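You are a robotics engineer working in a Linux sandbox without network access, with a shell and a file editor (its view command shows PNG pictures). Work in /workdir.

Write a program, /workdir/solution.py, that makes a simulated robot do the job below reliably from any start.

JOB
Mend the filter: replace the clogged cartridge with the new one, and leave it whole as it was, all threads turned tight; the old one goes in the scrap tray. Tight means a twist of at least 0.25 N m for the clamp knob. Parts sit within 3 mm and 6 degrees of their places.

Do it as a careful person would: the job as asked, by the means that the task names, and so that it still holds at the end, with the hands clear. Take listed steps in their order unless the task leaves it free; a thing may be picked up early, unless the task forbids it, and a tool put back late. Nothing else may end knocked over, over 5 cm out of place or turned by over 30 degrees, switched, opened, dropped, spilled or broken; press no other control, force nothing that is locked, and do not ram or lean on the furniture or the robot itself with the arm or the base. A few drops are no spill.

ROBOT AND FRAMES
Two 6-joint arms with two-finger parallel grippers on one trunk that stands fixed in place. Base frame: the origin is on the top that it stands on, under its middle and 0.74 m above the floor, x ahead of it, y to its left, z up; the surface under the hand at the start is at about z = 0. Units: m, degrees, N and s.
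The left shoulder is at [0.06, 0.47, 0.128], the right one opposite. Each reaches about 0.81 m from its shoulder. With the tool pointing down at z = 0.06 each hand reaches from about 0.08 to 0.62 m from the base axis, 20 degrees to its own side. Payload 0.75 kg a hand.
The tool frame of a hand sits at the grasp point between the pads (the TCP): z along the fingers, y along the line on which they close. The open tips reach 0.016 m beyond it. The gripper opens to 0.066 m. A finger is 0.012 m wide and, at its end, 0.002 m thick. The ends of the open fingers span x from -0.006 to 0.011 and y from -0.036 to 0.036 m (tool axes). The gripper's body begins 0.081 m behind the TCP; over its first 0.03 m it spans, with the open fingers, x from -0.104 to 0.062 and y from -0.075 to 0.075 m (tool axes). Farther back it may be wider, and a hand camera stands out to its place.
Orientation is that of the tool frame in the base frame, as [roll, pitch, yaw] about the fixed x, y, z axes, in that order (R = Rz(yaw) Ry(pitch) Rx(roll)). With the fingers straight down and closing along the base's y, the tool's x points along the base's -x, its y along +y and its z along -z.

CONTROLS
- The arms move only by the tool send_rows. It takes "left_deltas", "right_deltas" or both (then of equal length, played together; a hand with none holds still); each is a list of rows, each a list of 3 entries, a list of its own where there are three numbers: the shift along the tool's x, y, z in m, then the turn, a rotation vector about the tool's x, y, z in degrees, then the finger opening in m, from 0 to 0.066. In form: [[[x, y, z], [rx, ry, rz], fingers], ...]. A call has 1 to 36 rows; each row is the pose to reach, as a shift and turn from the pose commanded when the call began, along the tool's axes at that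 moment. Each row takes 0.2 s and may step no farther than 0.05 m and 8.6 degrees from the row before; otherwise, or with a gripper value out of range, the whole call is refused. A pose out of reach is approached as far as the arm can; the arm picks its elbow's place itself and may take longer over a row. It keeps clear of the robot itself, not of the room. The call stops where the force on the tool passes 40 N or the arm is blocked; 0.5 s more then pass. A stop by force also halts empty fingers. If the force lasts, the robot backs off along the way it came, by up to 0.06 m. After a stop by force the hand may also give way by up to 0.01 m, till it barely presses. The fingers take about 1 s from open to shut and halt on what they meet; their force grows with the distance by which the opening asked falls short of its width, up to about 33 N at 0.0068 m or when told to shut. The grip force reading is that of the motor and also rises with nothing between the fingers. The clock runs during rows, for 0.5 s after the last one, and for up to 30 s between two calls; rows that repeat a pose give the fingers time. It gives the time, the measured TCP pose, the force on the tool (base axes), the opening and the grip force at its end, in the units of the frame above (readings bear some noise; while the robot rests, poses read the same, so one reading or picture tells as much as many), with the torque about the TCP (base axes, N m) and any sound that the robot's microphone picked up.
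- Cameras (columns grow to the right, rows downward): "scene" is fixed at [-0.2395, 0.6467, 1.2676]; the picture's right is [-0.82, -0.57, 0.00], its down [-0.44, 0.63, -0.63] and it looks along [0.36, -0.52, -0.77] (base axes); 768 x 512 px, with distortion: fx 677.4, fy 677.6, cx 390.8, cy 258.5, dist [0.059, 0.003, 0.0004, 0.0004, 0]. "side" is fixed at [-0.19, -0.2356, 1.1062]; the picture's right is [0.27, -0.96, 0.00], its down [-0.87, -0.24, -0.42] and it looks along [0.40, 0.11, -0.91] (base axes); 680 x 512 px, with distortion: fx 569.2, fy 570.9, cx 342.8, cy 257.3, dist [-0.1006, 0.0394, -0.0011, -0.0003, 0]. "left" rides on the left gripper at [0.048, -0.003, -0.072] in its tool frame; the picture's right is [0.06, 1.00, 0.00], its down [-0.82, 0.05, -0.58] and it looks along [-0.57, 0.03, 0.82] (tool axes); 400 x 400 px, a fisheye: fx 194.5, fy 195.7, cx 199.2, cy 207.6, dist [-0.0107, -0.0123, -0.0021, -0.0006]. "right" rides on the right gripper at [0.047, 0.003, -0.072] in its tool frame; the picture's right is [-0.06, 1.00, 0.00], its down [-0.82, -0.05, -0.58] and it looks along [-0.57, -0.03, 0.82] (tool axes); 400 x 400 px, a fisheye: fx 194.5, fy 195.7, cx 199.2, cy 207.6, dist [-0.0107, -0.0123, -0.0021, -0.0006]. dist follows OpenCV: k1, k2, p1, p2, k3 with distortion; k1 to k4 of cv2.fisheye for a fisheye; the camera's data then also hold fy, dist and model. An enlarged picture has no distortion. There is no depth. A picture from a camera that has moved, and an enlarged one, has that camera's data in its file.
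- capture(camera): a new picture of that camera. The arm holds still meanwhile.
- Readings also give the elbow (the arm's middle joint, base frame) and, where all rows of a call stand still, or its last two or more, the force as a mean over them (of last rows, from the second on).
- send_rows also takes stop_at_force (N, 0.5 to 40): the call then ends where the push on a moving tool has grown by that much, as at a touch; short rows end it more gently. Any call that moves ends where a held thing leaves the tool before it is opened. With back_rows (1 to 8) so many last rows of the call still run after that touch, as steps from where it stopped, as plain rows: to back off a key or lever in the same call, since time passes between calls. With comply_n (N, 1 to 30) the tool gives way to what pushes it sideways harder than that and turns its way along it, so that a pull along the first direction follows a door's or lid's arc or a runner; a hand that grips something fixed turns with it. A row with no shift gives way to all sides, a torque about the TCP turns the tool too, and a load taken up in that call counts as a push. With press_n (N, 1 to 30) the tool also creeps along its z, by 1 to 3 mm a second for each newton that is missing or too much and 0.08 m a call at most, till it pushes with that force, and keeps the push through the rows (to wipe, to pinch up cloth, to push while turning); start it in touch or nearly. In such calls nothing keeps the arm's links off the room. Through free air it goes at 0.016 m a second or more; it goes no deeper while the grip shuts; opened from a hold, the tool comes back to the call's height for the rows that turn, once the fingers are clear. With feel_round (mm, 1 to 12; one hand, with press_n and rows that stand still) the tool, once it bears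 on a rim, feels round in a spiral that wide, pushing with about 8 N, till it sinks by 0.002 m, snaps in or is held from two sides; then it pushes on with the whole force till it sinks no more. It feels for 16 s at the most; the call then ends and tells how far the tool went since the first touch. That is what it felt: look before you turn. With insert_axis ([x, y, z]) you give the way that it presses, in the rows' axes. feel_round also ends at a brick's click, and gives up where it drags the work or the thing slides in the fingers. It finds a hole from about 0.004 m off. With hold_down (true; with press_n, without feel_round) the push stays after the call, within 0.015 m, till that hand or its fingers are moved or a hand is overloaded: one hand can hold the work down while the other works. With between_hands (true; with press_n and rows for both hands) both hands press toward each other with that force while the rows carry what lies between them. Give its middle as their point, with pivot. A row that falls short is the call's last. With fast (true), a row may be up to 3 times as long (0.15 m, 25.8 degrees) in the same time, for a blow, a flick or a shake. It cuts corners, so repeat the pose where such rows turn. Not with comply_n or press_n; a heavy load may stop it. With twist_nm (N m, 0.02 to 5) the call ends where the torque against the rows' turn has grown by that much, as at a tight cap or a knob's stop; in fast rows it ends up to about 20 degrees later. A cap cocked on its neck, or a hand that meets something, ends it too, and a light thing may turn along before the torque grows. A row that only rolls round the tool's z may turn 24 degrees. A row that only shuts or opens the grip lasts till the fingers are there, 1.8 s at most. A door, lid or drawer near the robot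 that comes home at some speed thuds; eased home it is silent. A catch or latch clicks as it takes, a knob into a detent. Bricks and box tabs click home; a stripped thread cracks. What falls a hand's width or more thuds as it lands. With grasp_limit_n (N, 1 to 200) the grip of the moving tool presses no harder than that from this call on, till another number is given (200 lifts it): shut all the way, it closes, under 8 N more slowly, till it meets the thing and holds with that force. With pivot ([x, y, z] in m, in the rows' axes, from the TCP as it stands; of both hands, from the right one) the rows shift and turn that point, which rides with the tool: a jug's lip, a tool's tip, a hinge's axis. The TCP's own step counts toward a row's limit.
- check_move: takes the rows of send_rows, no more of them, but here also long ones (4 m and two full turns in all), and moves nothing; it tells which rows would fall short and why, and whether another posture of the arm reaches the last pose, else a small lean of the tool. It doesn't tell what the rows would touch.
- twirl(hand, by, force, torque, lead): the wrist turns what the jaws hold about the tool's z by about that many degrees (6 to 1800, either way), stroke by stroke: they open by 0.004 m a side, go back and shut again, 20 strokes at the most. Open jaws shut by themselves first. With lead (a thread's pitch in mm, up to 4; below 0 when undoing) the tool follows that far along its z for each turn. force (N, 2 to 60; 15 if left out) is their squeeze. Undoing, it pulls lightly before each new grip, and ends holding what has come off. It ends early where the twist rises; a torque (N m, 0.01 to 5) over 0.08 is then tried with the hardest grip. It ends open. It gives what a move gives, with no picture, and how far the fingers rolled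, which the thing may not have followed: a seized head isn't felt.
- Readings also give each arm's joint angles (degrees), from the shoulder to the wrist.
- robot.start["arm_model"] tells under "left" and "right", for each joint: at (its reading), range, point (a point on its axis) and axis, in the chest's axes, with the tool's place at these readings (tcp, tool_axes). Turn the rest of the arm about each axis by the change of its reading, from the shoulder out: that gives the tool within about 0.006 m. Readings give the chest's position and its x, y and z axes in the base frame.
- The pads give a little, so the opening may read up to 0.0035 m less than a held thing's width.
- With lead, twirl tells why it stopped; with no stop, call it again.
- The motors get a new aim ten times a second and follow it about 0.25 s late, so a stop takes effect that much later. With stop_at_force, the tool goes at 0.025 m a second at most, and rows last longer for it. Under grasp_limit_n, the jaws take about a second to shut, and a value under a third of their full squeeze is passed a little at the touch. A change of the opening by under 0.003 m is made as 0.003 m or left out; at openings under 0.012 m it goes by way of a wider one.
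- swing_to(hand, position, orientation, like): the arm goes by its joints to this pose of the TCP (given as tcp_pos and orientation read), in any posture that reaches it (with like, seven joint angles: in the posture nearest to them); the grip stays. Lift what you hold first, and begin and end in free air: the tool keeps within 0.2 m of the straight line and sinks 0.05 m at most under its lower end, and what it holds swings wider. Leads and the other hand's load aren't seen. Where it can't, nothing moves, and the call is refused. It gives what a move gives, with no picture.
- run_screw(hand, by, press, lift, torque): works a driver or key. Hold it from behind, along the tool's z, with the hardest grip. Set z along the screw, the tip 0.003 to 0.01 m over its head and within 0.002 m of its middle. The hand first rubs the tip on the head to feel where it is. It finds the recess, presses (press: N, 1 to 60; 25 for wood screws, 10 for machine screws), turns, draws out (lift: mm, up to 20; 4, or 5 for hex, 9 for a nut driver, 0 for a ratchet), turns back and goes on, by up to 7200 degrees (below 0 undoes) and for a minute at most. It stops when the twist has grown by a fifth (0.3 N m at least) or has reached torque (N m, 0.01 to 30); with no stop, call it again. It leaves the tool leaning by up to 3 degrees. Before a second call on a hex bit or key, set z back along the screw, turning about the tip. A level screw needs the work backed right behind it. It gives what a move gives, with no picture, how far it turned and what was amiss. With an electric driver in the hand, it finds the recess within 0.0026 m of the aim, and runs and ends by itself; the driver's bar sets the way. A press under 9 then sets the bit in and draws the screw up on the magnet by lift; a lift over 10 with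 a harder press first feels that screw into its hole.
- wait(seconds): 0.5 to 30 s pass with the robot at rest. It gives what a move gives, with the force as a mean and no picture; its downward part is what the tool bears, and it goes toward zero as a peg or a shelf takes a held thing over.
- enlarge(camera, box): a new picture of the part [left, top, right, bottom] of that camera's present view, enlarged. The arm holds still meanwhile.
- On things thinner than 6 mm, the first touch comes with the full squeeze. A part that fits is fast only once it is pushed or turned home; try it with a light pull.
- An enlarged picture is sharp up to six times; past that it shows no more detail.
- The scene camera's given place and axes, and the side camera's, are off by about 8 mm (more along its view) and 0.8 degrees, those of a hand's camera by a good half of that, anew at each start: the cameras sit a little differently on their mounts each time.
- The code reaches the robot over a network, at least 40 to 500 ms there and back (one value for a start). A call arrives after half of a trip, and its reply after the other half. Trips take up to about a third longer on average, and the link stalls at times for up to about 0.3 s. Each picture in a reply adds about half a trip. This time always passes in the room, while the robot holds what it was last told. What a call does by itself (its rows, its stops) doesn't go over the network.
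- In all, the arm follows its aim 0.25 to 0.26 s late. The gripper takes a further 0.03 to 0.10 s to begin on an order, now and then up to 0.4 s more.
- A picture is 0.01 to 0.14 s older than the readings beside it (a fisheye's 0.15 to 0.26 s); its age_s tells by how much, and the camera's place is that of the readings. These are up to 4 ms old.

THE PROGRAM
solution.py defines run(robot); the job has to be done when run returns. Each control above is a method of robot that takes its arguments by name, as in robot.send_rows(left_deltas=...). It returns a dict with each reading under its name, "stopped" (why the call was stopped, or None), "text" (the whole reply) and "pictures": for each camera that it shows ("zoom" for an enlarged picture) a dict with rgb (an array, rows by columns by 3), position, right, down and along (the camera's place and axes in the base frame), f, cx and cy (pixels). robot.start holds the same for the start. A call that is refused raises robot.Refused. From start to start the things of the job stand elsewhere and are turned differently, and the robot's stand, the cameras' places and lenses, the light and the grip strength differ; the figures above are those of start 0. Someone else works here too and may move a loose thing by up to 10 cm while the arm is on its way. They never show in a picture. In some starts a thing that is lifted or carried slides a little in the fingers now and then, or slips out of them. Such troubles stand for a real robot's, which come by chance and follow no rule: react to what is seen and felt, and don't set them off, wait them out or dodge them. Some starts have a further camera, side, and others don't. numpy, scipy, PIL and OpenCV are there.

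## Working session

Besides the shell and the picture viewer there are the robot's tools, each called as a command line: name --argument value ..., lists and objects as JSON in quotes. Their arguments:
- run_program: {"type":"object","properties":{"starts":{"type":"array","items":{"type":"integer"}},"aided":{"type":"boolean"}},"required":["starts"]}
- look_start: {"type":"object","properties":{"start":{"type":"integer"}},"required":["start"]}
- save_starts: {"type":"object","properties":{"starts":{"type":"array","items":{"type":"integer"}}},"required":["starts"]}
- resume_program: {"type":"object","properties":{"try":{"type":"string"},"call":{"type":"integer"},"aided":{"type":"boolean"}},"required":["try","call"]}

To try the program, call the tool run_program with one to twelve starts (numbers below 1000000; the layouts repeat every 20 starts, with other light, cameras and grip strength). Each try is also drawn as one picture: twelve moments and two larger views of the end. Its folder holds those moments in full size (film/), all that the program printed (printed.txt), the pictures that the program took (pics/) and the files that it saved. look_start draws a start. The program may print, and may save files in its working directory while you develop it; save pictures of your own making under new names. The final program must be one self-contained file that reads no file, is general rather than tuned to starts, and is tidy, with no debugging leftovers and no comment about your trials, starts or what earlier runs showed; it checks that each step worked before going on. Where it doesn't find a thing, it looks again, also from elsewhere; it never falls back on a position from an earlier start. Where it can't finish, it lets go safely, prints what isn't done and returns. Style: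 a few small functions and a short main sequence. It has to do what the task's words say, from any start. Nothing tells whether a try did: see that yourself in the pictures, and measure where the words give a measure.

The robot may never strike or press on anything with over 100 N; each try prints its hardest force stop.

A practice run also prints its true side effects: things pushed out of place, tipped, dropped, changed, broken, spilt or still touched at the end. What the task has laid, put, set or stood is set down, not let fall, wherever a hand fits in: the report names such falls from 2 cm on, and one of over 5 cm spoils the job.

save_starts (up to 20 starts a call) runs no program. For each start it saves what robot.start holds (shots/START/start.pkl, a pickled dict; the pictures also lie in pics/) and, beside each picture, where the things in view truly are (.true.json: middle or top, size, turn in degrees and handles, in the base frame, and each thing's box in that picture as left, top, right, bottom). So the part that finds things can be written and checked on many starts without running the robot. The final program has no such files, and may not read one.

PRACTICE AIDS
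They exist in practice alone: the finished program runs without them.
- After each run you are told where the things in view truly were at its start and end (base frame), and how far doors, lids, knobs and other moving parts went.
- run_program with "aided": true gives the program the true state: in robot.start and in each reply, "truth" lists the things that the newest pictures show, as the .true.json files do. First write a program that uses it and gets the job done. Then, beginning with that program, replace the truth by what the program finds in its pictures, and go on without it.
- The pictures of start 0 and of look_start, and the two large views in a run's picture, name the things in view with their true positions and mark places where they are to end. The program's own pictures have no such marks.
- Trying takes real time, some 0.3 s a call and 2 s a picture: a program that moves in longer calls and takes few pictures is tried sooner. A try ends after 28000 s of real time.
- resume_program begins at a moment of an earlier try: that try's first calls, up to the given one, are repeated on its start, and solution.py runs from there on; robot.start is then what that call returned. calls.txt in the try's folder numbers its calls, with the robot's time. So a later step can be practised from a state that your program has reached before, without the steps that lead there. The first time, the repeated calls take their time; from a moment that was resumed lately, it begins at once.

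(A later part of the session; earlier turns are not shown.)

```bash
cd /workdir && ls && wc -l src/*
```

```text
__pycache__
audit.py
base.py
bdrop.sh
build.sh
cal.py
cal2.py
cal7.pkl
cal7b.pkl
cl.py
drop.py
dump.py
e1.py
e2.py
e3.py
ed.py
fing.py
fing2.py
fr.py
fr2.py
fr_all.pkl
kin.py
lay.py
m1.py
m2.py
m3.py
m4.py
m5.py
maps.py
mont.py
moves.py
off.py
old
pics
plot.py
reach.py
rect.py
runs
sf.py
sfm.py
shots
showlog.py
solution.py
src
st.py
start0
t1.py
t2.py
t3.py
tl.py
tt.sh
v
  271 src/a_core.py
  254 src/b_vision.py
   39 src/c_calib.py
  183 src/d_hand.py
   47 src/dev.py
  404 src/e_job.py
 1198 total
```

```bash
cd /workdir && cat src/a_core.py src/b_vision.py
```

```text
from contextlib import suppress
from copy import copy

import cv2
import numpy as np
from scipy import ndimage
from scipy.optimize import least_squares
from scipy.spatial.transform import Rotation

UP = np.array([0.0, 0.0, 1.0])
OPEN = 0.066


class Failed(Exception):
    """A step could not be done."""


class Missing(Exception):
    """The job cannot go on."""


def unit(v):
    return v / np.linalg.norm(v, axis=-1, keepdims=True)


def turn(vector):
    return Rotation.from_rotvec(vector).as_matrix()


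def turn_between(a, b):
    return Rotation.from_matrix(b @ a.T).as_rotvec()


def at(point, z):
    return np.array([point[0], point[1], z])


def level(heading):
    return np.array([np.cos(heading), np.sin(heading), 0.0])


def apart(a, b):
    return np.hypot((a - b)[..., 0], (a - b)[..., 1])


def bend(a, b):
    """The least turn that takes direction a to direction b."""
    return Rotation.align_vectors([b], [a])[0].as_matrix()


def downward(heading, tilt=0.0, roll=0.0):
    """Tool axes that point down, tilted towards the heading and rolled about the fingers."""
    return Rotation.from_euler("ZYZ", [heading, np.pi - tilt, roll]).as_matrix()


class View:
    """An undistorted picture with the place and axes of its camera."""

    def __init__(self, picture, origin=None, axes=None):
        self.rgb = np.asarray(picture["rgb"], np.float32)
        self.f, self.centre = picture["f"], np.array([picture["cx"], picture["cy"]]) - 0.5
        self.origin, self.axes = camera_pose(picture) if origin is None else (origin, axes)
        self.hidden = np.pad(np.zeros(self.rgb[1:-1, 1:-1].shape[:2], np.uint8), 1, constant_values=1)

    def pixels(self, points):
        local = (points - self.origin) @ self.axes
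        return self.centre + self.f * local[..., :2] / np.maximum(local[..., 2:], 1e-3)

    def rays(self, pixels):
        xy = (pixels - self.centre) / self.f
        return unit(np.concatenate([xy, np.ones_like(xy[..., :1])], -1)) @ self.axes.T

    def colours(self, pixels):
        return cv2.remap(self.rgb, pixels.astype(np.float32), None, cv2.INTER_LINEAR, borderMode=cv2.BORDER_REPLICATE)

    def hide(self, solid):
        hull = cv2.convexHull(np.clip(self.pixels(solid), -9000, 9000).astype(np.int32))
        cv2.fillConvexPoly(self.hidden, hull, 1)
        cv2.polylines(self.hidden, [hull], True, 1, int(self.f / 60) + 2)

    def cells(self, pixels):
        inside = np.clip(pixels + 0.5, 0, np.array(self.hidden.shape[::-1]) - 1).astype(int)
        return inside[..., 1], inside[..., 0]

    def shows(self, pixels):
        return self.hidden[self.cells(pixels)] == 0


def camera_pose(picture):
    axes = np.array([picture["right"], picture["down"], picture["along"]]).T
    return np.array(picture["position"]), Rotation.from_matrix(axes).as_matrix()


def enlarge(robot, camera, local):
    """An enlarged picture that covers the points, given in the camera's axes."""
    lens = robot.start["pictures"][camera]
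    off = np.hypot(local[:, 0], local[:, 1]) + 1e-9
    angle = np.arctan2(off, local[:, 2])
    reach = angle if lens.get("model") == "fisheye" else np.tan(np.minimum(angle, 1.2))
    offsets = local[:, :2] * (reach / off)[:, None]
    pixels = offsets * lens["f"] / max(np.hypot(*np.abs(offsets).max(0)), 1) + [lens["cx"], lens["cy"]]
    size = np.array(np.shape(lens["rgb"])[1::-1])
    low = np.clip(pixels.min(0), 0, size - 24)
    high = np.clip(pixels.max(0), low + 24, size)
    return robot.enlarge(camera=camera, box=[int(v) for v in (*low, *high)])["pictures"]["zoom"]


def ball(centre, radius):
    corners = np.mgrid[-1:2, -1:2, -1:2].reshape(3, -1).T
    return centre + radius * unit(corners[corners.any(1)])


JOINTS = [0, 1, 3, 4, 5, 6]
SAG = np.radians([0, -0.5, -0.9, 0, 0.1, 0])
FRICTION = np.radians([0.3, 0.5, 0.55, 0.05, 0.05, 0.3])
MARGINS = np.radians([[5, -5], [5, -5], [14, -5], [65, -65], [125, -4], [8, -8]])
FINGER = 0.001 * np.array([[-21.3, 5.4, -40], [-1.4, 0, 16], [8.5, 0, 16], [8.5, 1.45, 16.2], [20.2, 25.4, -40], [-21.3, 25.4, -40]])


def fingers(width):
    finger = FINGER + [0, width / 2, 0]
    return finger, finger * [1, -1, 1]


class Arm:
    def __init__(self, robot, side, table):
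        self.robot, self.side, self.table, self.opening, self.held = robot, side, table, OPEN, None
        model, chest = robot.start["arm_model"][side], np.array(robot.start["chest position"])
        self.signs = np.array([-1, 1, 1, 1, 1, 1] if model["axis"][0][2] < 0 else [1, 1, 1, 1, 1, -1])
        self.home = np.radians(model["at"])[JOINTS] * self.signs
        self.limits = np.radians(model["range"])[JOINTS] + MARGINS
        self.pivots = np.array(model["point"])[JOINTS] + chest
        self.hinges = unit(np.array(model["axis"])[JOINTS]) * self.signs[:, None]
        self.home_pose = np.array(model["tcp"]) + chest, Rotation.from_matrix(np.array(model["tool_axes"]).T).as_matrix()
        origin, axes = camera_pose(robot.start["pictures"][side])
        self.mount = (origin - self.home_pose[0]) @ self.home_pose[1], self.home_pose[1].T @ axes
        self.shoulder, self.error = self.pivots[1], np.zeros(12)
        self.read(robot.start)
        self.aim = self.q + SAG

    def chain(self, q):
        R, t, hinges, pivots = np.eye(3), np.zeros(3), [], []
        for hinge, pivot, step in zip(self.hinges, self.pivots, turn(self.hinges * (q - self.home)[:, None])):
            hinges.append(R @ hinge)
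            pivots.append(R @ pivot + t)
            R, t = R @ step, t + R @ (pivot - step @ pivot)
        p = R @ self.home_pose[0] + t
        return p, R @ self.home_pose[1], np.hstack([np.cross(hinges, p - pivots), hinges]).T

    def solve(self, p, R, q):
        for _ in range(40):
            now, axes, jacobian = self.chain(q)
            miss = np.r_[p - now, turn_between(axes, R)]
            if np.abs(miss).max() < 1e-6:
                return q
            step = np.linalg.solve(jacobian.T @ jacobian + 1e-6 * np.eye(6), jacobian.T @ miss)
            q = q + step * min(1, 0.4 / np.abs(step).max())
        raise Failed(f"the {self.side} hand cannot reach {np.round(p, 3)}")

    def joints(self, p, R, near=None):
        return self.solve(p, R, (self.q if near is None else near) + self.error[:6]) - self.error[:6]

    def posture(self, p, R):
        """The joint angles for a pose with the elbow up, or None where it is out of reach."""
        try:
            q = self.joints(p, R, self.joints(p - 0.2 * (R[:, 2] + UP), downward(self.heading(p)),
                                              np.array([self.heading(p), 0.3, 1.4, 0, 1.4, 0])))
        except Failed:
            return None
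        q = (q + np.pi) % (2 * np.pi) - np.pi
        return q if np.all((self.limits[:, 0] < q) & (q < self.limits[:, 1])) else None

    def pose(self):
        return self.chain(self.q + self.error[:6])[:2]

    def camera(self, q, error):
        p, R, _ = self.chain(q + error[:6])
        return p + R @ (self.mount[0] + error[6:9]), R @ turn(error[9:12]) @ self.mount[1]

    def heading(self, point):
        return np.arctan2(point[1] - self.shoulder[1], point[0] - self.shoulder[0])

    def read(self, reply):
        get = lambda name: reply[f"{self.side}_{name}"]
        R = Rotation.from_euler("xyz", get("orientation"), degrees=True).as_matrix()
        self.q = self.solve(np.array(get("tcp_pos")), R, np.radians(get("joint angles"))[JOINTS] * self.signs)
        self.force, self.moment = np.array(get("ft_force")), np.array(get("moment"))
        self.width = get("gripper_width")
        self.stopped = reply["stopped"] or ("the move fell short" if "out of reach" in reply["text"] else "")

    def send(self, aims, free=True, **options):
        p0, R0, _ = self.chain(self.aim)
        rows = []
        for aim in aims:
            p, R, _ = self.chain(aim)
            rows.append([((p - p0) @ R0).tolist(), np.degrees(turn_between(R0, R) @ R0).tolist(), self.opening])
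        before = self.q
        try:
            self.read(self.robot.send_rows(**{f"{self.side}_deltas": rows}, **options))
        except self.robot.Refused as refusal:
            raise Failed(refusal) from None
        self.aim = aims[-1]
        if self.stopped:
            self.aim = self.q + SAG * ("measured one" not in self.stopped)
        elif free:
            moved = self.q - before
            lead = np.clip(self.aim - self.q - SAG, -1.5 * FRICTION, 1.5 * FRICTION)
            self.aim = self.q + SAG + np.where(np.abs(moved) > 0.003, (lead + FRICTION * np.sign(moved)) / 2, lead)
        if self.held:
            part, (p, R) = self.held, self.pose()
            part.put(p + R @ self.held_top, R @ self.held_axis)
            if self.width < part.radius or "left the tool" in self.stopped:
                self.held = None
                raise Failed(f"the {part.name} slipped from the fingers")
        if self.stopped and not options:
            raise Failed(self.stopped)

    def move(self, p, R, speed=0.15, free=True):
        """Go along a straight line, leading each joint by its friction."""
        p0 = self.pose()[0]
        goal = self.posture(p, R)
        goal = self.joints(p, R) if goal is None else goal
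        count = int(max(np.linalg.norm(p - p0) / (0.2 * speed), np.abs(goal - self.q).sum() / 0.12)) + 1
        q, lead, aims = self.q, self.aim - self.q - SAG, []
        for share in np.arange(1, count + 1) / count:
            axes = self.chain(self.q + self.error[:6] + share * (goal - self.q))[1]
            q, last = self.joints(p0 + share * (p - p0), axes, q), q
            lead = lead + np.minimum(np.abs(q - last) / 0.002, 0.8) * (FRICTION * np.sign(q - last) - lead)
            aims.append(q + SAG + lead)
        aims.append(aims[-1])
        for first in range(0, len(aims), 36):
            self.send(aims[first:first + 36], free and first + 36 >= len(aims))

    def roll(self, angle, **options):
        """Turn the last joint to this angle."""
        count = int(abs(angle - self.q[5]) / 0.35) + 1
        self.send([np.r_[self.aim[:5], a] for a in np.linspace(self.aim[5], angle, count + 1)[1:]], False, **options)

    def grip(self, opening):
        self.opening, self.held = opening, None
        self.send([self.aim], free=False)

    def hold(self, part):
        """From now on the part rides with the hand, as it lies at present."""
        p, R = self.pose()
        self.held, self.held_top, self.held_axis = part, (part.top - p) @ R, part.axis @ R

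    def settle(self, p, R, tip=np.zeros(3), within=0.0005):
        goal = p + R @ tip
        for _ in range(12):
            now, axes, jacobian = self.chain(self.q + self.error[:6])
            miss = goal - now - axes @ tip
            step = self.joints(p, R) - self.q
            coarse = np.abs(step) > np.radians([0.25, 0.3, 0.3, 0, 0, 1.5])
            coarse[3:5] = False
            if not coarse.any() and np.hypot(*miss[:2]) < within:
                return True
            levers = jacobian[:3] + np.cross(jacobian[3:].T, axes @ tip).T
            step = step * coarse
            step[3:5] = 0.75 * np.linalg.solve(levers[:2, 3:5], (miss - levers @ step)[:2])
            slack = np.maximum(FRICTION - np.sign(step) * (self.aim - self.q - SAG), 0) * np.sign(step)
            self.send([self.aim + step + np.minimum(np.abs(step) / 0.002, 0.7) * slack])
        return False

    def look(self, points):
        origin, axes = self.camera(self.q, self.error)
        view = View(enlarge(self.robot, self.side, (points - origin) @ axes), origin, axes)
        p, R = self.pose()
        for finger in fingers(self.width):
            view.hide(p + finger @ R.T)
        return view


def ramp(value, low, high):
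    return np.clip((value - low) / (high - low), 0, 1)


def blueness(rgb):
    return ramp((rgb[..., 2] - rgb[..., 0]) / (rgb[..., 2] + rgb[..., 0] + 20), 0.1, 0.22)


def redness(rgb):
    return ramp((rgb[..., 0] - rgb[..., 1]) / (rgb[..., 0] + rgb[..., 1] + 20), 0.17, 0.3)


def greyness(rgb):
    return 1 - ramp(np.ptp(rgb, axis=-1) / (rgb.sum(-1) + 30), 0.04, 0.08)


def plainness(rgb):
    brass = ramp((rgb[..., 1] - rgb[..., 2]) / (rgb[..., 1] + rgb[..., 2] + 20), 0.22, 0.32)
    return 1 - np.max([blueness(rgb), redness(rgb), brass], 0)


class Part:
    """A round part with a bore, sized in mm. Each circle is an edge: (depth, radius, end face 1 or -1, on the wall)."""

    def __init__(self, name, circles, tint, radius, waist, height, seat, grip, reversible=False):
        self.name, self.tint, self.reversible = name, tint, reversible
        self.radius, self.waist, self.height, self.seat, self.grip = 0.001 * np.array([radius, waist, height, seat, grip])
        self.circles = np.array(circles) * [0.001, 0.001, 1, 1]
        self.top, self.axis, self.rider = None, UP, None

    def put(self, top, axis):
        self.top, self.middle, self.axis = top, top - 0.5 * self.height * axis, axis
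        if self.rider:
            self.rider.put(top + self.rider.height * axis, axis)

    def resting(self, spot, axis):
        """Where the top is when the part rests on the spot with this axis."""
        return spot + UP * (0.5 * self.height if abs(axis[2]) > 0.7 else self.radius) + 0.5 * self.height * axis

    def stances(self, spot):
        axes = [UP] + [-UP] * (not self.reversible) + [level(a) for a in np.radians(range(0, 360, 10))]
        return [(self.resting(spot, axis), axis) for axis in axes]

    def solid(self):
        rim = self.top + self.radius * np.array([level(a)[:2] for a in np.radians(range(0, 360, 20))]) @ across(self.axis)
        return np.vstack([rim, rim - self.height * self.axis] + ([self.rider.solid()] if self.rider else []))

    def outline(self, top, axis, eye, count):
        """Points on the edges that the eye sees, their tangents, and points that show the tint; all from the top."""
        above = (eye - top) @ axis
        near = eye - top - above * axis
        away, near = np.linalg.norm(near), unit(near)
        spoke = lambda angle: np.stack([np.cos(angle), np.sin(angle)], -1) @ [near, np.cross(axis, near)]
        depth, radius, face, wall = np.repeat(self.circles, count, 0).T
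        angle = np.arange(len(depth)) * 2 * np.pi / count
        facing = np.maximum(0.3 * face * (above + depth), wall * (away * np.cos(angle) - radius))
        graze = np.arccos(min(self.radius / away, 1)) * (-1) ** np.arange(16)
        flank = np.linspace(0.1, 0.9, 16) * depth[wall > 0].max()
        points = np.vstack([radius[:, None] * spoke(angle), self.waist * spoke(graze)]) - np.r_[depth, flank][:, None] * axis
        tangents = np.vstack([spoke(angle + np.pi / 2), [axis] * 16])
        seen = np.r_[facing > 0.05 * np.hypot(away, above + depth), away - self.radius > 0.3 * np.abs(above + flank)]
        tinted = 0.7 * spoke(np.arange(6) * np.pi / 3) if abs(above + self.height / 2) > away else spoke(np.linspace(-0.8, 0.8, 6))
        return points[seen], tangents[seen], self.radius * tinted - 0.002 * axis


class Tray:
    """The scrap tray; its top is the middle of its rim and its axis runs along it."""

    name, tint, top, axis = "scrap tray", staticmethod(greyness), None, None
    half_length, half_width, radius, height, floor = 0.072, 0.062, 0.085, 0.035, 0.004

    def stances(self, spot):
        return [(at(spot, self.height), level(a)) for a in np.radians(range(0, 180, 6))]

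    def rim(self):
        return self.top + self.outline(self.top, self.axis, UP, 9)[0]

    def surrounds(self, points):
        local = (points - self.top) @ np.array([self.axis, np.cross(UP, self.axis)]).T
        return np.all(np.abs(local) < [self.half_length + 0.002, self.half_width + 0.002])

    def outline(self, top, axis, eye, count):
        sides, frame = np.repeat([[1, 0], [-1, 0], [0, 1], [0, -1]], count, 0), np.array([axis, np.cross(UP, axis)])
        rim = (sides + np.tile(np.linspace(-0.8, 0.8, count), 4)[:, None] * sides[:, ::-1]) * [self.half_length, self.half_width]
        return rim @ frame, sides[:, ::-1] @ frame, 0.85 * rim @ frame


def filter_parts():
    knob = [(0, 4.35, 1, 0), (0.5, 19, 1, 1), (0, 18.5, 0, 1), (14.5, 19, -1, 1), (20, 10, -1, 0), (20, 4.35, -1, 0)]
    bowl = [(0, 4.8, 1, 0), (0.5, 29, 1, 1), (0, 28.5, 0, 1), (8, 29, -1, 1), (94, 29, -1, 1), (98, 29, -1, 1), (104, 28.5, -1, 1)]
    ring = [(1, 4.8, 1, 0), (0, 5.8, 1, 0), (0.5, 13, 1, 1), (0, 12.5, 0, 1), (19.5, 13, -1, 1)]
    hood = [(0, 4.8, 1, 0), (0.4, 23, 1, 1), (2.7, 23, 0, 1), (5.5, 23, 0, 1), (27, 23, -1, 1), (27, 21.6, -1, 0), (3, 4.8, -0.2, 0)]
    cartridge = [(1.5, 4.8, 1, 0), (0, 6.3, 1, 0), (0.5, 19, 1, 1), (0, 18.5, 0, 1), (5, 19, 0, 1), (67, 19, 0, 1), (71.5, 19, -1, 1)]
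    return (Part("clamp knob", knob, blueness, radius=19, waist=19, height=20, seat=154, grip=-1),
            Part("bowl", bowl, plainness, radius=29, waist=28.5, height=104, seat=134, grip=8),
            Part("spacer ring", ring, redness, radius=13, waist=13, height=20, seat=125, grip=-1, reversible=True),
            Part("strainer hood", hood, plainness, radius=23, waist=22, height=27, seat=105, grip=4),
            Part("clogged cartridge", cartridge, plainness, radius=19, waist=19, height=72, seat=102, grip=10, reversible=True),
            Part("new cartridge", cartridge, blueness, radius=19, waist=19, height=72, seat=102, grip=10, reversible=True))


def across(axis):
    u = unit(np.cross(axis, [1.0, 0, 0] if abs(axis[0]) < 0.8 else [0, 1.0, 0]))
    return np.array([u, np.cross(axis, u)])


def grid(half, step):
    count = int(half / step)
    return np.mgrid[-count:count + 1, -count:count + 1].transpose(1, 2, 0) * step


def edge_maps(view, slack):
    """For eight directions, how clearly an edge runs that way within slack pixels."""
    smooth = cv2.GaussianBlur(view.rgb, None, max(0.8, 0.3 * slack))
    down, right = np.gradient(np.log(smooth + 15), axis=(0, 1))
    tensor = ((down - 1j * right) ** 2).sum(-1) / ((down ** 2 + right ** 2).sum(-1) + 0.025 ** 2)
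    disc = np.uint8(np.linalg.norm(grid(slack, 1), axis=-1) <= 0.7 * slack)
    maps = [np.float32((tensor * np.exp(-0.25j * np.pi * k)).real) for k in range(8)]
    return np.array([cv2.GaussianBlur(cv2.dilate(m, disc) + 0.5 * cv2.erode(m, disc).clip(None, 0), None, 0.5 * slack) for m in maps])


def agreement(view, maps, tint, thing, tops, axis):
    """How well the thing's edges and colour agree with the picture, for each of some tops that lie close together."""
    top = tops.mean(0)
    points, tangents, face = thing.outline(top, axis, view.origin, 14)
    way = view.pixels(top + points + 1e-4 * tangents) - view.pixels(top + points)
    direction = np.round(np.arctan2(way[:, 1], way[:, 0]) * 8 / np.pi) % 8
    x, y, z = np.float32(view.axes.T @ (tops - view.origin).T)[..., None] + np.float32(view.axes.T @ points.T)[:, None]
    columns, rows = (c / z * float(view.f) + float(centre) for c, centre in zip((x, y), view.centre))
    shown = cv2.remap(view.hidden, columns, rows, cv2.INTER_NEAREST, borderValue=1) == 0
    edges = cv2.remap(maps.reshape(-1, tint.shape[1]), columns, rows + np.float32(direction * len(tint)), cv2.INTER_NEAREST)
    colour = ramp(tint[view.cells(view.pixels(tops[:, None] + face))].mean(1), 0, 0.6)
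    return colour * (edges * shown).sum(1) / np.maximum(shown.sum(1), 0.7 * len(points))


def match(view, thing, poses, search, rise=0.015):
    """The best place for the thing near each of the (top, axis) poses, as (score, top, axis), the best first."""
    ray = poses[0][0] - view.origin
    step, scale = max(0.001, search / 40), view.f / np.linalg.norm(ray)
    maps, tint = edge_maps(view, max(step * scale, 1.5)), thing.tint(view.rgb)
    likely = ndimage.maximum_filter(tint * maps.max(0) > 0.4 + view.hidden, int(2 * thing.radius * scale) + 1)
    shifts = ((grid(search, step) @ across(unit(ray)))[..., None, :] + np.linspace(-0.6, 0.6, 41)[:, None] * ray).reshape(-1, 3)
    shifts = shifts[(apart(shifts, 0) <= search) & (np.abs(shifts[:, 2]) <= rise)]
    patches, matches = np.round(shifts / (0.15 * np.linalg.norm(ray))) @ [1, 100, 10000], []
    for top, axis in poses:
        hopeful, scores = likely[view.cells(view.pixels(top + shifts))], np.zeros(len(shifts))
        for patch in np.unique(patches[hopeful]):
            chosen = hopeful & (patches == patch)
            scores[chosen] = agreement(view, maps, tint, thing, top + shifts[chosen], axis)
        matches.append((scores.max(), top + shifts[scores.argmax()], axis))
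    return sorted(matches, key=lambda entry: -entry[0])


def edge_offsets(view, pixels, normals, reach):
    """How far along each normal the nearest clear edge lies, in pixels, and whether there is one."""
    steps = np.arange(-int(2 * reach) - 4, int(2 * reach) + 5) * 0.5
    line = pixels[:, None] + steps[:, None] * normals[:, None]
    beside = normals[:, None, ::-1] * [1, -1]
    profile = np.mean([view.colours(line + k * beside) for k in (-1.5, 0, 1.5)], 0)
    slope = np.linalg.norm(ndimage.gaussian_filter1d(profile, 2, 1, order=1), axis=-1)
    slope /= profile.mean((1, 2))[:, None] + 30
    before, middle, after = slope[:, :-2], slope[:, 1:-1], slope[:, 2:]
    peaks = (middle > before) & (middle >= after) & (middle > 0.005)
    merit = peaks * np.sqrt(np.minimum(middle, 0.04)) * np.exp(-(steps[1:-1] / reach) ** 2)
    k = np.arange(len(pixels)), merit.argmax(1)
    shift = 0.25 * (before[k] - after[k]) / np.minimum(before[k] - 2 * middle[k] + after[k], -1e-9)
    return steps[1:-1][k[1]] + shift * peaks[k], peaks[k] & view.shows(pixels)


def fit_outline(view, part, top, axis, lean):
    """Refine a part's top and axis on its edges; lean is how far the axis may be off. Also gives the share found."""
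    (points, tangents, _), frame = part.outline(top, axis, view.origin, 72), across(axis)
    millimetre = 0.001 * view.f / ((top - view.origin) @ view.axes[:, 2])
    placed = lambda x, p: top + x[:3] * 0.001 + p @ turn(lean * x[3:] @ frame).T
    x = np.zeros(5)
    for reach in np.maximum(np.array([2.0, 2.0, 1.2, 0.7, 0.5]) * millimetre, 1.5):
        pixels = view.pixels(placed(x, points))
        normals = unit(view.pixels(placed(x, points + 1e-4 * tangents)) - pixels)[:, ::-1] * [-1, 1]
        offsets, found = edge_offsets(view, pixels, normals, reach)
        misses = lambda x: ((view.pixels(placed(x, points)) - pixels) * normals).sum(1) - offsets
        x = least_squares(lambda x: np.r_[misses(x)[found] / (0.25 * reach), 0.05 * x[:3], x[3:]], x, loss="cauchy", ftol=1e-3).x
    agree = found & (np.abs(misses(x)) < max(0.35 * millimetre, 0.8))
    fit_outline.last = (pixels + normals * offsets[:, None], view.pixels(placed(x, points)), agree, -misses(x) / millimetre, 0)
    share = (found * np.exp(-(misses(x) / max(0.4 * millimetre, 1.0)) ** 2)).sum() / max(view.shows(pixels).sum(), 60)
    return share, top + x[:3] * 0.001, turn(lean * x[3:] @ frame) @ axis, fit_outline.last


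def refine(view, part, score, top, axis, lean):
    if abs(axis[2]) < 0.7:
        score, top, axis = match(view, part, [(top, turn(a * UP) @ axis) for a in np.radians(range(-12, 13, 3))], 0.008, 0.008)[0]
    fits = [fit_outline(view, part, top + depth * (top - view.origin), axis, lean) for depth in (-0.04, -0.02, 0, 0.02, 0.04)]
    return score, *max(fits, key=lambda fit: fit[0])


def recognise(view, part, poses, search, lean=0.02, least=0.5):
    """Look for the part near any of the poses and put it where it is; tells whether it was seen."""
    fits = []
    for score, top, axis in match(view, part, poses, search):
        if not fits or score > 0.45 and all(axis @ fit[3] < 0.7 for fit in fits):
            fits.append(refine(view, part, score, top, axis, lean))
    score, share, top, axis, fit_outline.last = max(fits, key=lambda fit: fit[0] + fit[1])
    seen(part, top, axis, score, share, poses, search)
    if score < least or share < 0.6 or not any(abs(top[2] - t[2]) < 0.02 and axis @ a > 0.9 for t, a in poses):
        return False
    part.put(top, axis)
    return True


def candidates(view, part, poses, search):
    """The likeliest places for the middle of the part."""
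    places = []
    for score, top, axis in match(view, part, poses, search):
        middle = top - 0.5 * part.height * axis
        if score > 0.55 and all(apart(middle, place) > 0.02 for place in places):
            places.append(middle)
    return places[:3]


def recognise_tray(view, tray, poses, search):
    score, top, axis = match(view, tray, poses, search, 0.012)[0]
    note('tray', score, top, axis)
    if score > 0.7:
        tray.top, tray.axis = at(top, tray.height), axis
    return score > 0.7


class Table:
    """A map of the table top: room is the distance to the border of what was seen bare, below zero outside it."""

    def __init__(self):
        self.cells = grid(0.8, 0.005) @ np.eye(2, 3)
        self.room = np.full(self.cells.shape[:2], -1.0)

    def add(self, view):
        detail = np.abs(ndimage.gaussian_laplace(np.log(view.rgb.mean(-1) + 15), 1.3))
        regions, _ = ndimage.label(ndimage.minimum_filter(detail < max(0.015, 7 * np.median(detail)), 15))
        widest = ndimage.maximum_filter(regions == np.bincount(regions.ravel(), minlength=2)[1:].argmax() + 1, 19)
        pixels = view.pixels(self.cells)
        bare = (self.room > 0) | (widest[view.cells(pixels)] & view.shows(pixels))
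        bare = ndimage.binary_closing(bare, iterations=2)
        self.room = 0.005 * (ndimage.distance_transform_edt(bare) - ndimage.distance_transform_edt(~bare))

    def room_at(self, points):
        return ndimage.map_coordinates(self.room, (points - self.cells[0, 0])[:, :2].T / 0.005, order=1, mode="nearest")

    def bears(self, point):
        """Whether the point lies on bare table or is surrounded by it."""
        return ndimage.binary_fill_holes(self.room > -0.015).flat[apart(self.cells, point).argmin()]

    def heights(self, points):
        """How high things may stand under the points, if they rise steeply from the bare table."""
        return np.clip(-1.6 * self.room_at(points), 0, 0.27)
```

```bash
cd /workdir && cat src/c_calib.py src/d_hand.py
```

```text
def find_fingers(arm, view):
    """Where the TCP lies in the camera's axes, from the outline of the fingertips."""
    grey = view.rgb.mean(-1)
    dark = grey < (np.percentile(grey, 3) + np.percentile(grey, 60)) / 2
    distance = ndimage.distance_transform_edt(~dark) - ndimage.distance_transform_edt(dark)
    distance = ndimage.gaussian_filter(distance - 0.5 * np.sign(distance), 1)
    places = np.r_[np.linspace(0.6, 0.98, 12), np.linspace(1.1, 2.9, 20), np.linspace(3.02, 3.3, 12)]
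    edge = np.vstack([np.array([np.interp(places, range(6), c) for c in finger.T]).T for finger in fingers(arm.width)])

    def misses(shift):
        local = (edge - arm.mount[0] - 0.001 * shift) @ arm.mount[1]
        pixels = view.centre + view.f * local[:, :2] / local[:, 2:]
        return ndimage.map_coordinates(distance, pixels.T[::-1], order=1, mode="nearest")

    fits = [least_squares(misses, least_squares(misses, guess, loss="soft_l1").x, loss="cauchy")
            for guess in ([0.0, 0, 0], [4.0, 4, 0], [4.0, -4, 0], [-4.0, 4, 0], [-4.0, -4, 0])]
    best = min(fits, key=lambda fit: fit.cost)
    note('fingers', best.x, np.median(np.abs(best.fun)))
    return -(arm.mount[0] + 0.001 * best.x) @ arm.mount[1]


def fit_errors(arm, tcp, sights, target):
    spreads = np.r_[np.radians([1, 0.7, 0.7, 4, 4, 4]), [0.005] * 3, np.radians([0.4] * 3), 0.015, 0.015, 0.0003]

    def misses(x):
        error, point = (x * spreads)[:12], target + (x * spreads)[12:]
        seen = -(arm.mount[0] + error[6:9]) @ turn(error[9:]) @ arm.mount[1]
        rows = [x, (seen - tcp) / 0.0003]
        for q, local in sights:
            origin, axes = arm.camera(q, error)
            ray = unit(local)
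            rows.append(np.vstack([across(ray) / 0.00025, ray / 0.001]) @ ((point - origin) @ axes - local))
        return np.concatenate(rows)

    fit = least_squares(misses, np.r_[arm.error, 0, 0, 0] / spreads)
    arm.error = (fit.x * spreads)[:12]
    return target + (fit.x * spreads)[12:], np.abs(fit.fun[18:]).max()


ROD_TIP, CLEAR = 0.149, 0.17
BODY = np.mgrid[-0.104:0.062:9j, -0.075:0.075:9j, -0.081:-0.141:3j].reshape(3, -1).T
HAND = np.vstack([BODY] + [finger[2] + share * (finger - finger[2]) for finger in fingers(OPEN) for share in np.linspace(0.2, 1.7, 7)])


def leant(arm, point, R, degrees):
    return turn(np.radians(degrees) * level(arm.heading(point) - np.pi / 2)) @ R


def raised(arm, p, R, z):
    """The pose lifted to z, leaning outwards as far as the reach demands."""
    for lean in (0, 8, 16, 24, 32):
        for back in (0, 0.02, 0.05, 0.09):
            pose = at(p, max(z, p[2])) - back * level(arm.heading(p)) * (lean > 10), leant(arm, p, R, lean)
            if arm.posture(*pose) is not None:
                return pose
    raise Failed(f"the hand cannot get over {np.round(p, 3)}")


def detour(arm, start, end):
    """A point, if one is needed, by which to go round the mast, the arm's base and what stands on the table."""
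    def cost(via):
        way = np.vstack([np.linspace(a, b, 20) for a, b in zip([start, *via], [*via, end])])
        risk = ((0.16 - apart(way, 0)).clip(0) + (0.2 - apart(way, arm.shoulder)).clip(0)
                + 0.3 * (way[:, 2] < 0.29) * (0.05 - arm.table.room_at(way)).clip(0, 0.12))
        return apart(way[1:], way[:-1]) @ (1 + 130 * risk[1:]) + 0.05 * len(via)

    headings, z = np.linspace(arm.heading(start), arm.heading(end), 7), min(start[2], end[2])
    return min([[]] + [[at(arm.shoulder + r * level(h), z)] for h in headings for r in np.linspace(0.21, 0.45, 7)], key=cost)


def travel(arm, p, R):
    """Go to the pose over the top of the filter and the parts."""
    now, axes = arm.pose()
    if apart(p, now) > 0.035 or np.linalg.norm(turn_between(axes, R)) > 0.2:
        high = CLEAR + (max(arm.held.height - arm.held.grip, 0.03) if arm.held else 0.02)
        if now[2] < high - 0.012:
            arm.move(*raised(arm, now, axes, min(now[2] + 0.04, high - 0.005)), speed=0.08)
            arm.move(*raised(arm, now, axes, high))
        over = raised(arm, p, R, high)
        for point in detour(arm, arm.pose()[0], over[0]):
            arm.move(*raised(arm, point, turn((arm.heading(point) - arm.heading(p)) * UP) @ R, point[2]))
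        arm.move(*over)
        if p[2] >= high:
            return
    arm.move(p, R)


def withdraw(arm):
    travel(arm, at(arm.shoulder + 0.24 * level(0), 0.32), downward(0))


def creep(arm, p, R, step=0.003):
    """Go up or down to p in short steps; tells whether the hand got there without being held back."""
    start = arm.pose()[0][2]
    way = np.sign(p[2] - start)
    for z in np.linspace(start, p[2], int(abs(p[2] - start) / step) + 2)[1:]:
        arm.move(at(p, z), R, free=False)
        note('   creep', round(z, 4), (arm.pose()[0] - at(p, z)) * 1000, arm.force)
        if not -13 < arm.force[2] < 9.5 or way * (z - arm.pose()[0][2]) > 0.007:
            return False
    return True


def lookout(arm, point):
    """A pose high up and clear of the mast from which the hand camera sees the point."""
    heading, distance = arm.heading(point), apart(point, arm.shoulder) + 0.04
    for reach in np.linspace(np.clip(distance, 0.22, 0.42), 0.22, 10):
        p = at(arm.shoulder + reach * level(heading), 0.305)
        if apart(p, np.array([-0.06, 0, 0])) > 0.2:
            return p, downward(heading, max(np.arctan2(distance - reach, 0.37 - point[2]), 0))


def sight(arm, part, search, lean=0.02):
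    """Look closely round where the part is thought to be, and correct that; tells whether it is there."""
    rider, pose = part.rider, (part.top, part.axis)
    view = arm.look(np.vstack([ball(point, 0.7 * search) for point in part.solid()]))
    if not rider:
        return recognise(view, part, [pose], search, lean)
    if not recognise(view, rider, [(rider.top, rider.axis)], search, lean):
        return False
    foot = rider.top - rider.height * rider.axis
    view.hide(rider.solid())
    share, top, axis, fit_outline.last = fit_outline(view, part, foot, rider.axis, 0.01)
    seen(part, top, axis, 1, share, [(foot, axis)], 0)
    part.put(top, axis)
    return share > 0.6 and apart(foot, top) < 0.0022


def regard(arm):
    """Measure how the part lies in the fingers."""
    if not sight(arm, arm.held, 0.01, 0.1):
        raise Failed(f"the {arm.held.name} does not sit right in the fingers")
    arm.hold(arm.held)


def carrying(arm, top, axis, R):
    """The pose nearest to R in which the held part has this top and axis."""
    R = bend(R @ arm.held_axis, axis) @ R
    return top - R @ arm.held_top, R


def gripping(part, R):
    """The pose near R that grips the part: near the top if it is upright, else in the middle."""
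    if part.axis[2] > 0.998:
        return part.top - part.grip * UP, R
    R = bend(R[:, 1], R[:, 1] - (R[:, 1] @ part.axis) * part.axis) @ R
    p = part.top - part.grip * part.axis if part.axis[2] > 0.7 else part.middle - R @ [0.003, 0, 0.004]
    lowest = (p + np.vstack(fingers(OPEN)) @ R.T)[:, 2].min()
    return p + max(part.solid()[:, 2].min() + 0.002 - lowest, 0) * UP, R


def grips(arm, part, to_turn):
    """Groups of grips in order of choice. The slanted ones allow a quarter turn before the part is set down."""
    if abs(part.axis[2]) > 0.7:
        yaws = arm.heading(part.middle) + np.radians(range(0, 360, 30))
    else:
        yaws = np.arctan2(-part.axis[1], -part.axis[0]) + np.array([0, np.pi])
    if to_turn:
        towards_foot = [yaw for yaw in yaws if part.reversible or level(yaw) @ part.axis < 0.7]
        yield [gripping(part, downward(yaw, *np.radians(slant))) for yaw in towards_foot for slant in ((51, 0), (39, 180))]
    for lean in (0, 15, 30, 45):
        hands = [leant(arm, part.middle, downward(yaw), lean) for yaw in yaws]
        yield [gripping(part, R) for R in hands if lean == 0 or abs(R[:, 1] @ part.axis) < 0.1]


def close_on(arm, part):
    arm.grip(0.0)
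    note(arm.robot.n, 'close', part.name, arm.width)
    if abs(arm.width + 0.001 - 2 * part.radius) > 0.004:
        raise Failed(f"the fingers missed the {part.name}")
    arm.hold(part)


def let_go(arm):
    p, R = arm.pose()
    arm.send([arm.q + SAG], free=False)
    arm.grip(min(arm.width + 0.022, OPEN))
    arm.move(p - 0.04 * R[:, 2], R, speed=0.05)


def lower(arm, floor=0.0):
    """Set the held part down squarely on what is right below it."""
    part = arm.held
    axis = UP * np.sign(part.axis[2]) if abs(part.axis[2]) > 0.7 else unit(at(part.axis, 0))
    top = part.resting(at(part.middle, floor), axis)
    p, R = carrying(arm, top, axis, arm.pose()[1])
    arm.move(p + 0.009 * UP, R, speed=0.05)
    creep(arm, p - 0.012 * UP, R)
    note(arm.robot.n, 'down', part.name, (part.top - top) * 1000)
    let_go(arm)
    part.put(at(part.top, top[2]), axis)


def calibrate(arm, part, height):
    """Find the offsets of the joints and of the hand camera from views of the fingers and of a part of known height."""
    heading, views, sights, guess, axis = arm.heading(part.top), [], [], at(part.top, height), part.axis
    part.put(guess, axis)
    arm.opening = OPEN
    for swing in (0.15 * np.sign(heading), 0):
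        travel(arm, at(arm.shoulder + 0.26 * level(heading + swing), 0.3), downward(heading + swing))
        p, R = arm.pose()
        views.append(arm.look(p + np.array([[0, -0.046, -0.005], [0, 0.046, -0.005], [0.01, 0, 0.025]]) @ R.T))
    views[0].rgb = np.maximum(views[0].rgb, views[1].rgb)
    tcp = find_fingers(arm, views[0])
    for *angles, aside, z in [(0, 0, 0, 0, 254), (0, 0, 0, 0, 229), (0, 0, 45, 0, 204), (0, 0, -45, 0, 204), (15, 0, 0, 0, 214),
                              (-15, 0, 0, 0, 214), (0, 15, 0, 0, 214), (0, -15, 0, 0, 214), (0, 0, 0, 40, 194), (0, 0, 0, 0, 184)]:
        hands = [leant(arm, guess, downward(heading), lean) @ turn(np.radians(angles)) for lean in (0, 10, 20, 30, 40)]
        poses = [(part.top - R @ [0.001 * aside, 0, 0.001 * z - height], R) for R in hands]
        for p, R in [pose for pose in poses if arm.posture(*pose) is not None][:1]:
            with suppress(Failed):
                arm.move(p, R)
            if sight(arm, part, 0.025 if sights else 0.045, 0.05):
                origin, axes = arm.camera(arm.q, arm.error)
                sights.append((arm.q, (part.top - origin) @ axes))
                top, worst = fit_errors(arm, tcp, sights, guess)
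                part.put(top, axis)
    note('cal', len(sights), part.top, worst if sights else 0, np.degrees(arm.error[:6]), arm.error[6:9] * 1e3)
    if len(sights) < 7 or worst > 6:
        arm.error = np.zeros(12)
        raise Failed(f"the {part.name} was not seen well enough")
```

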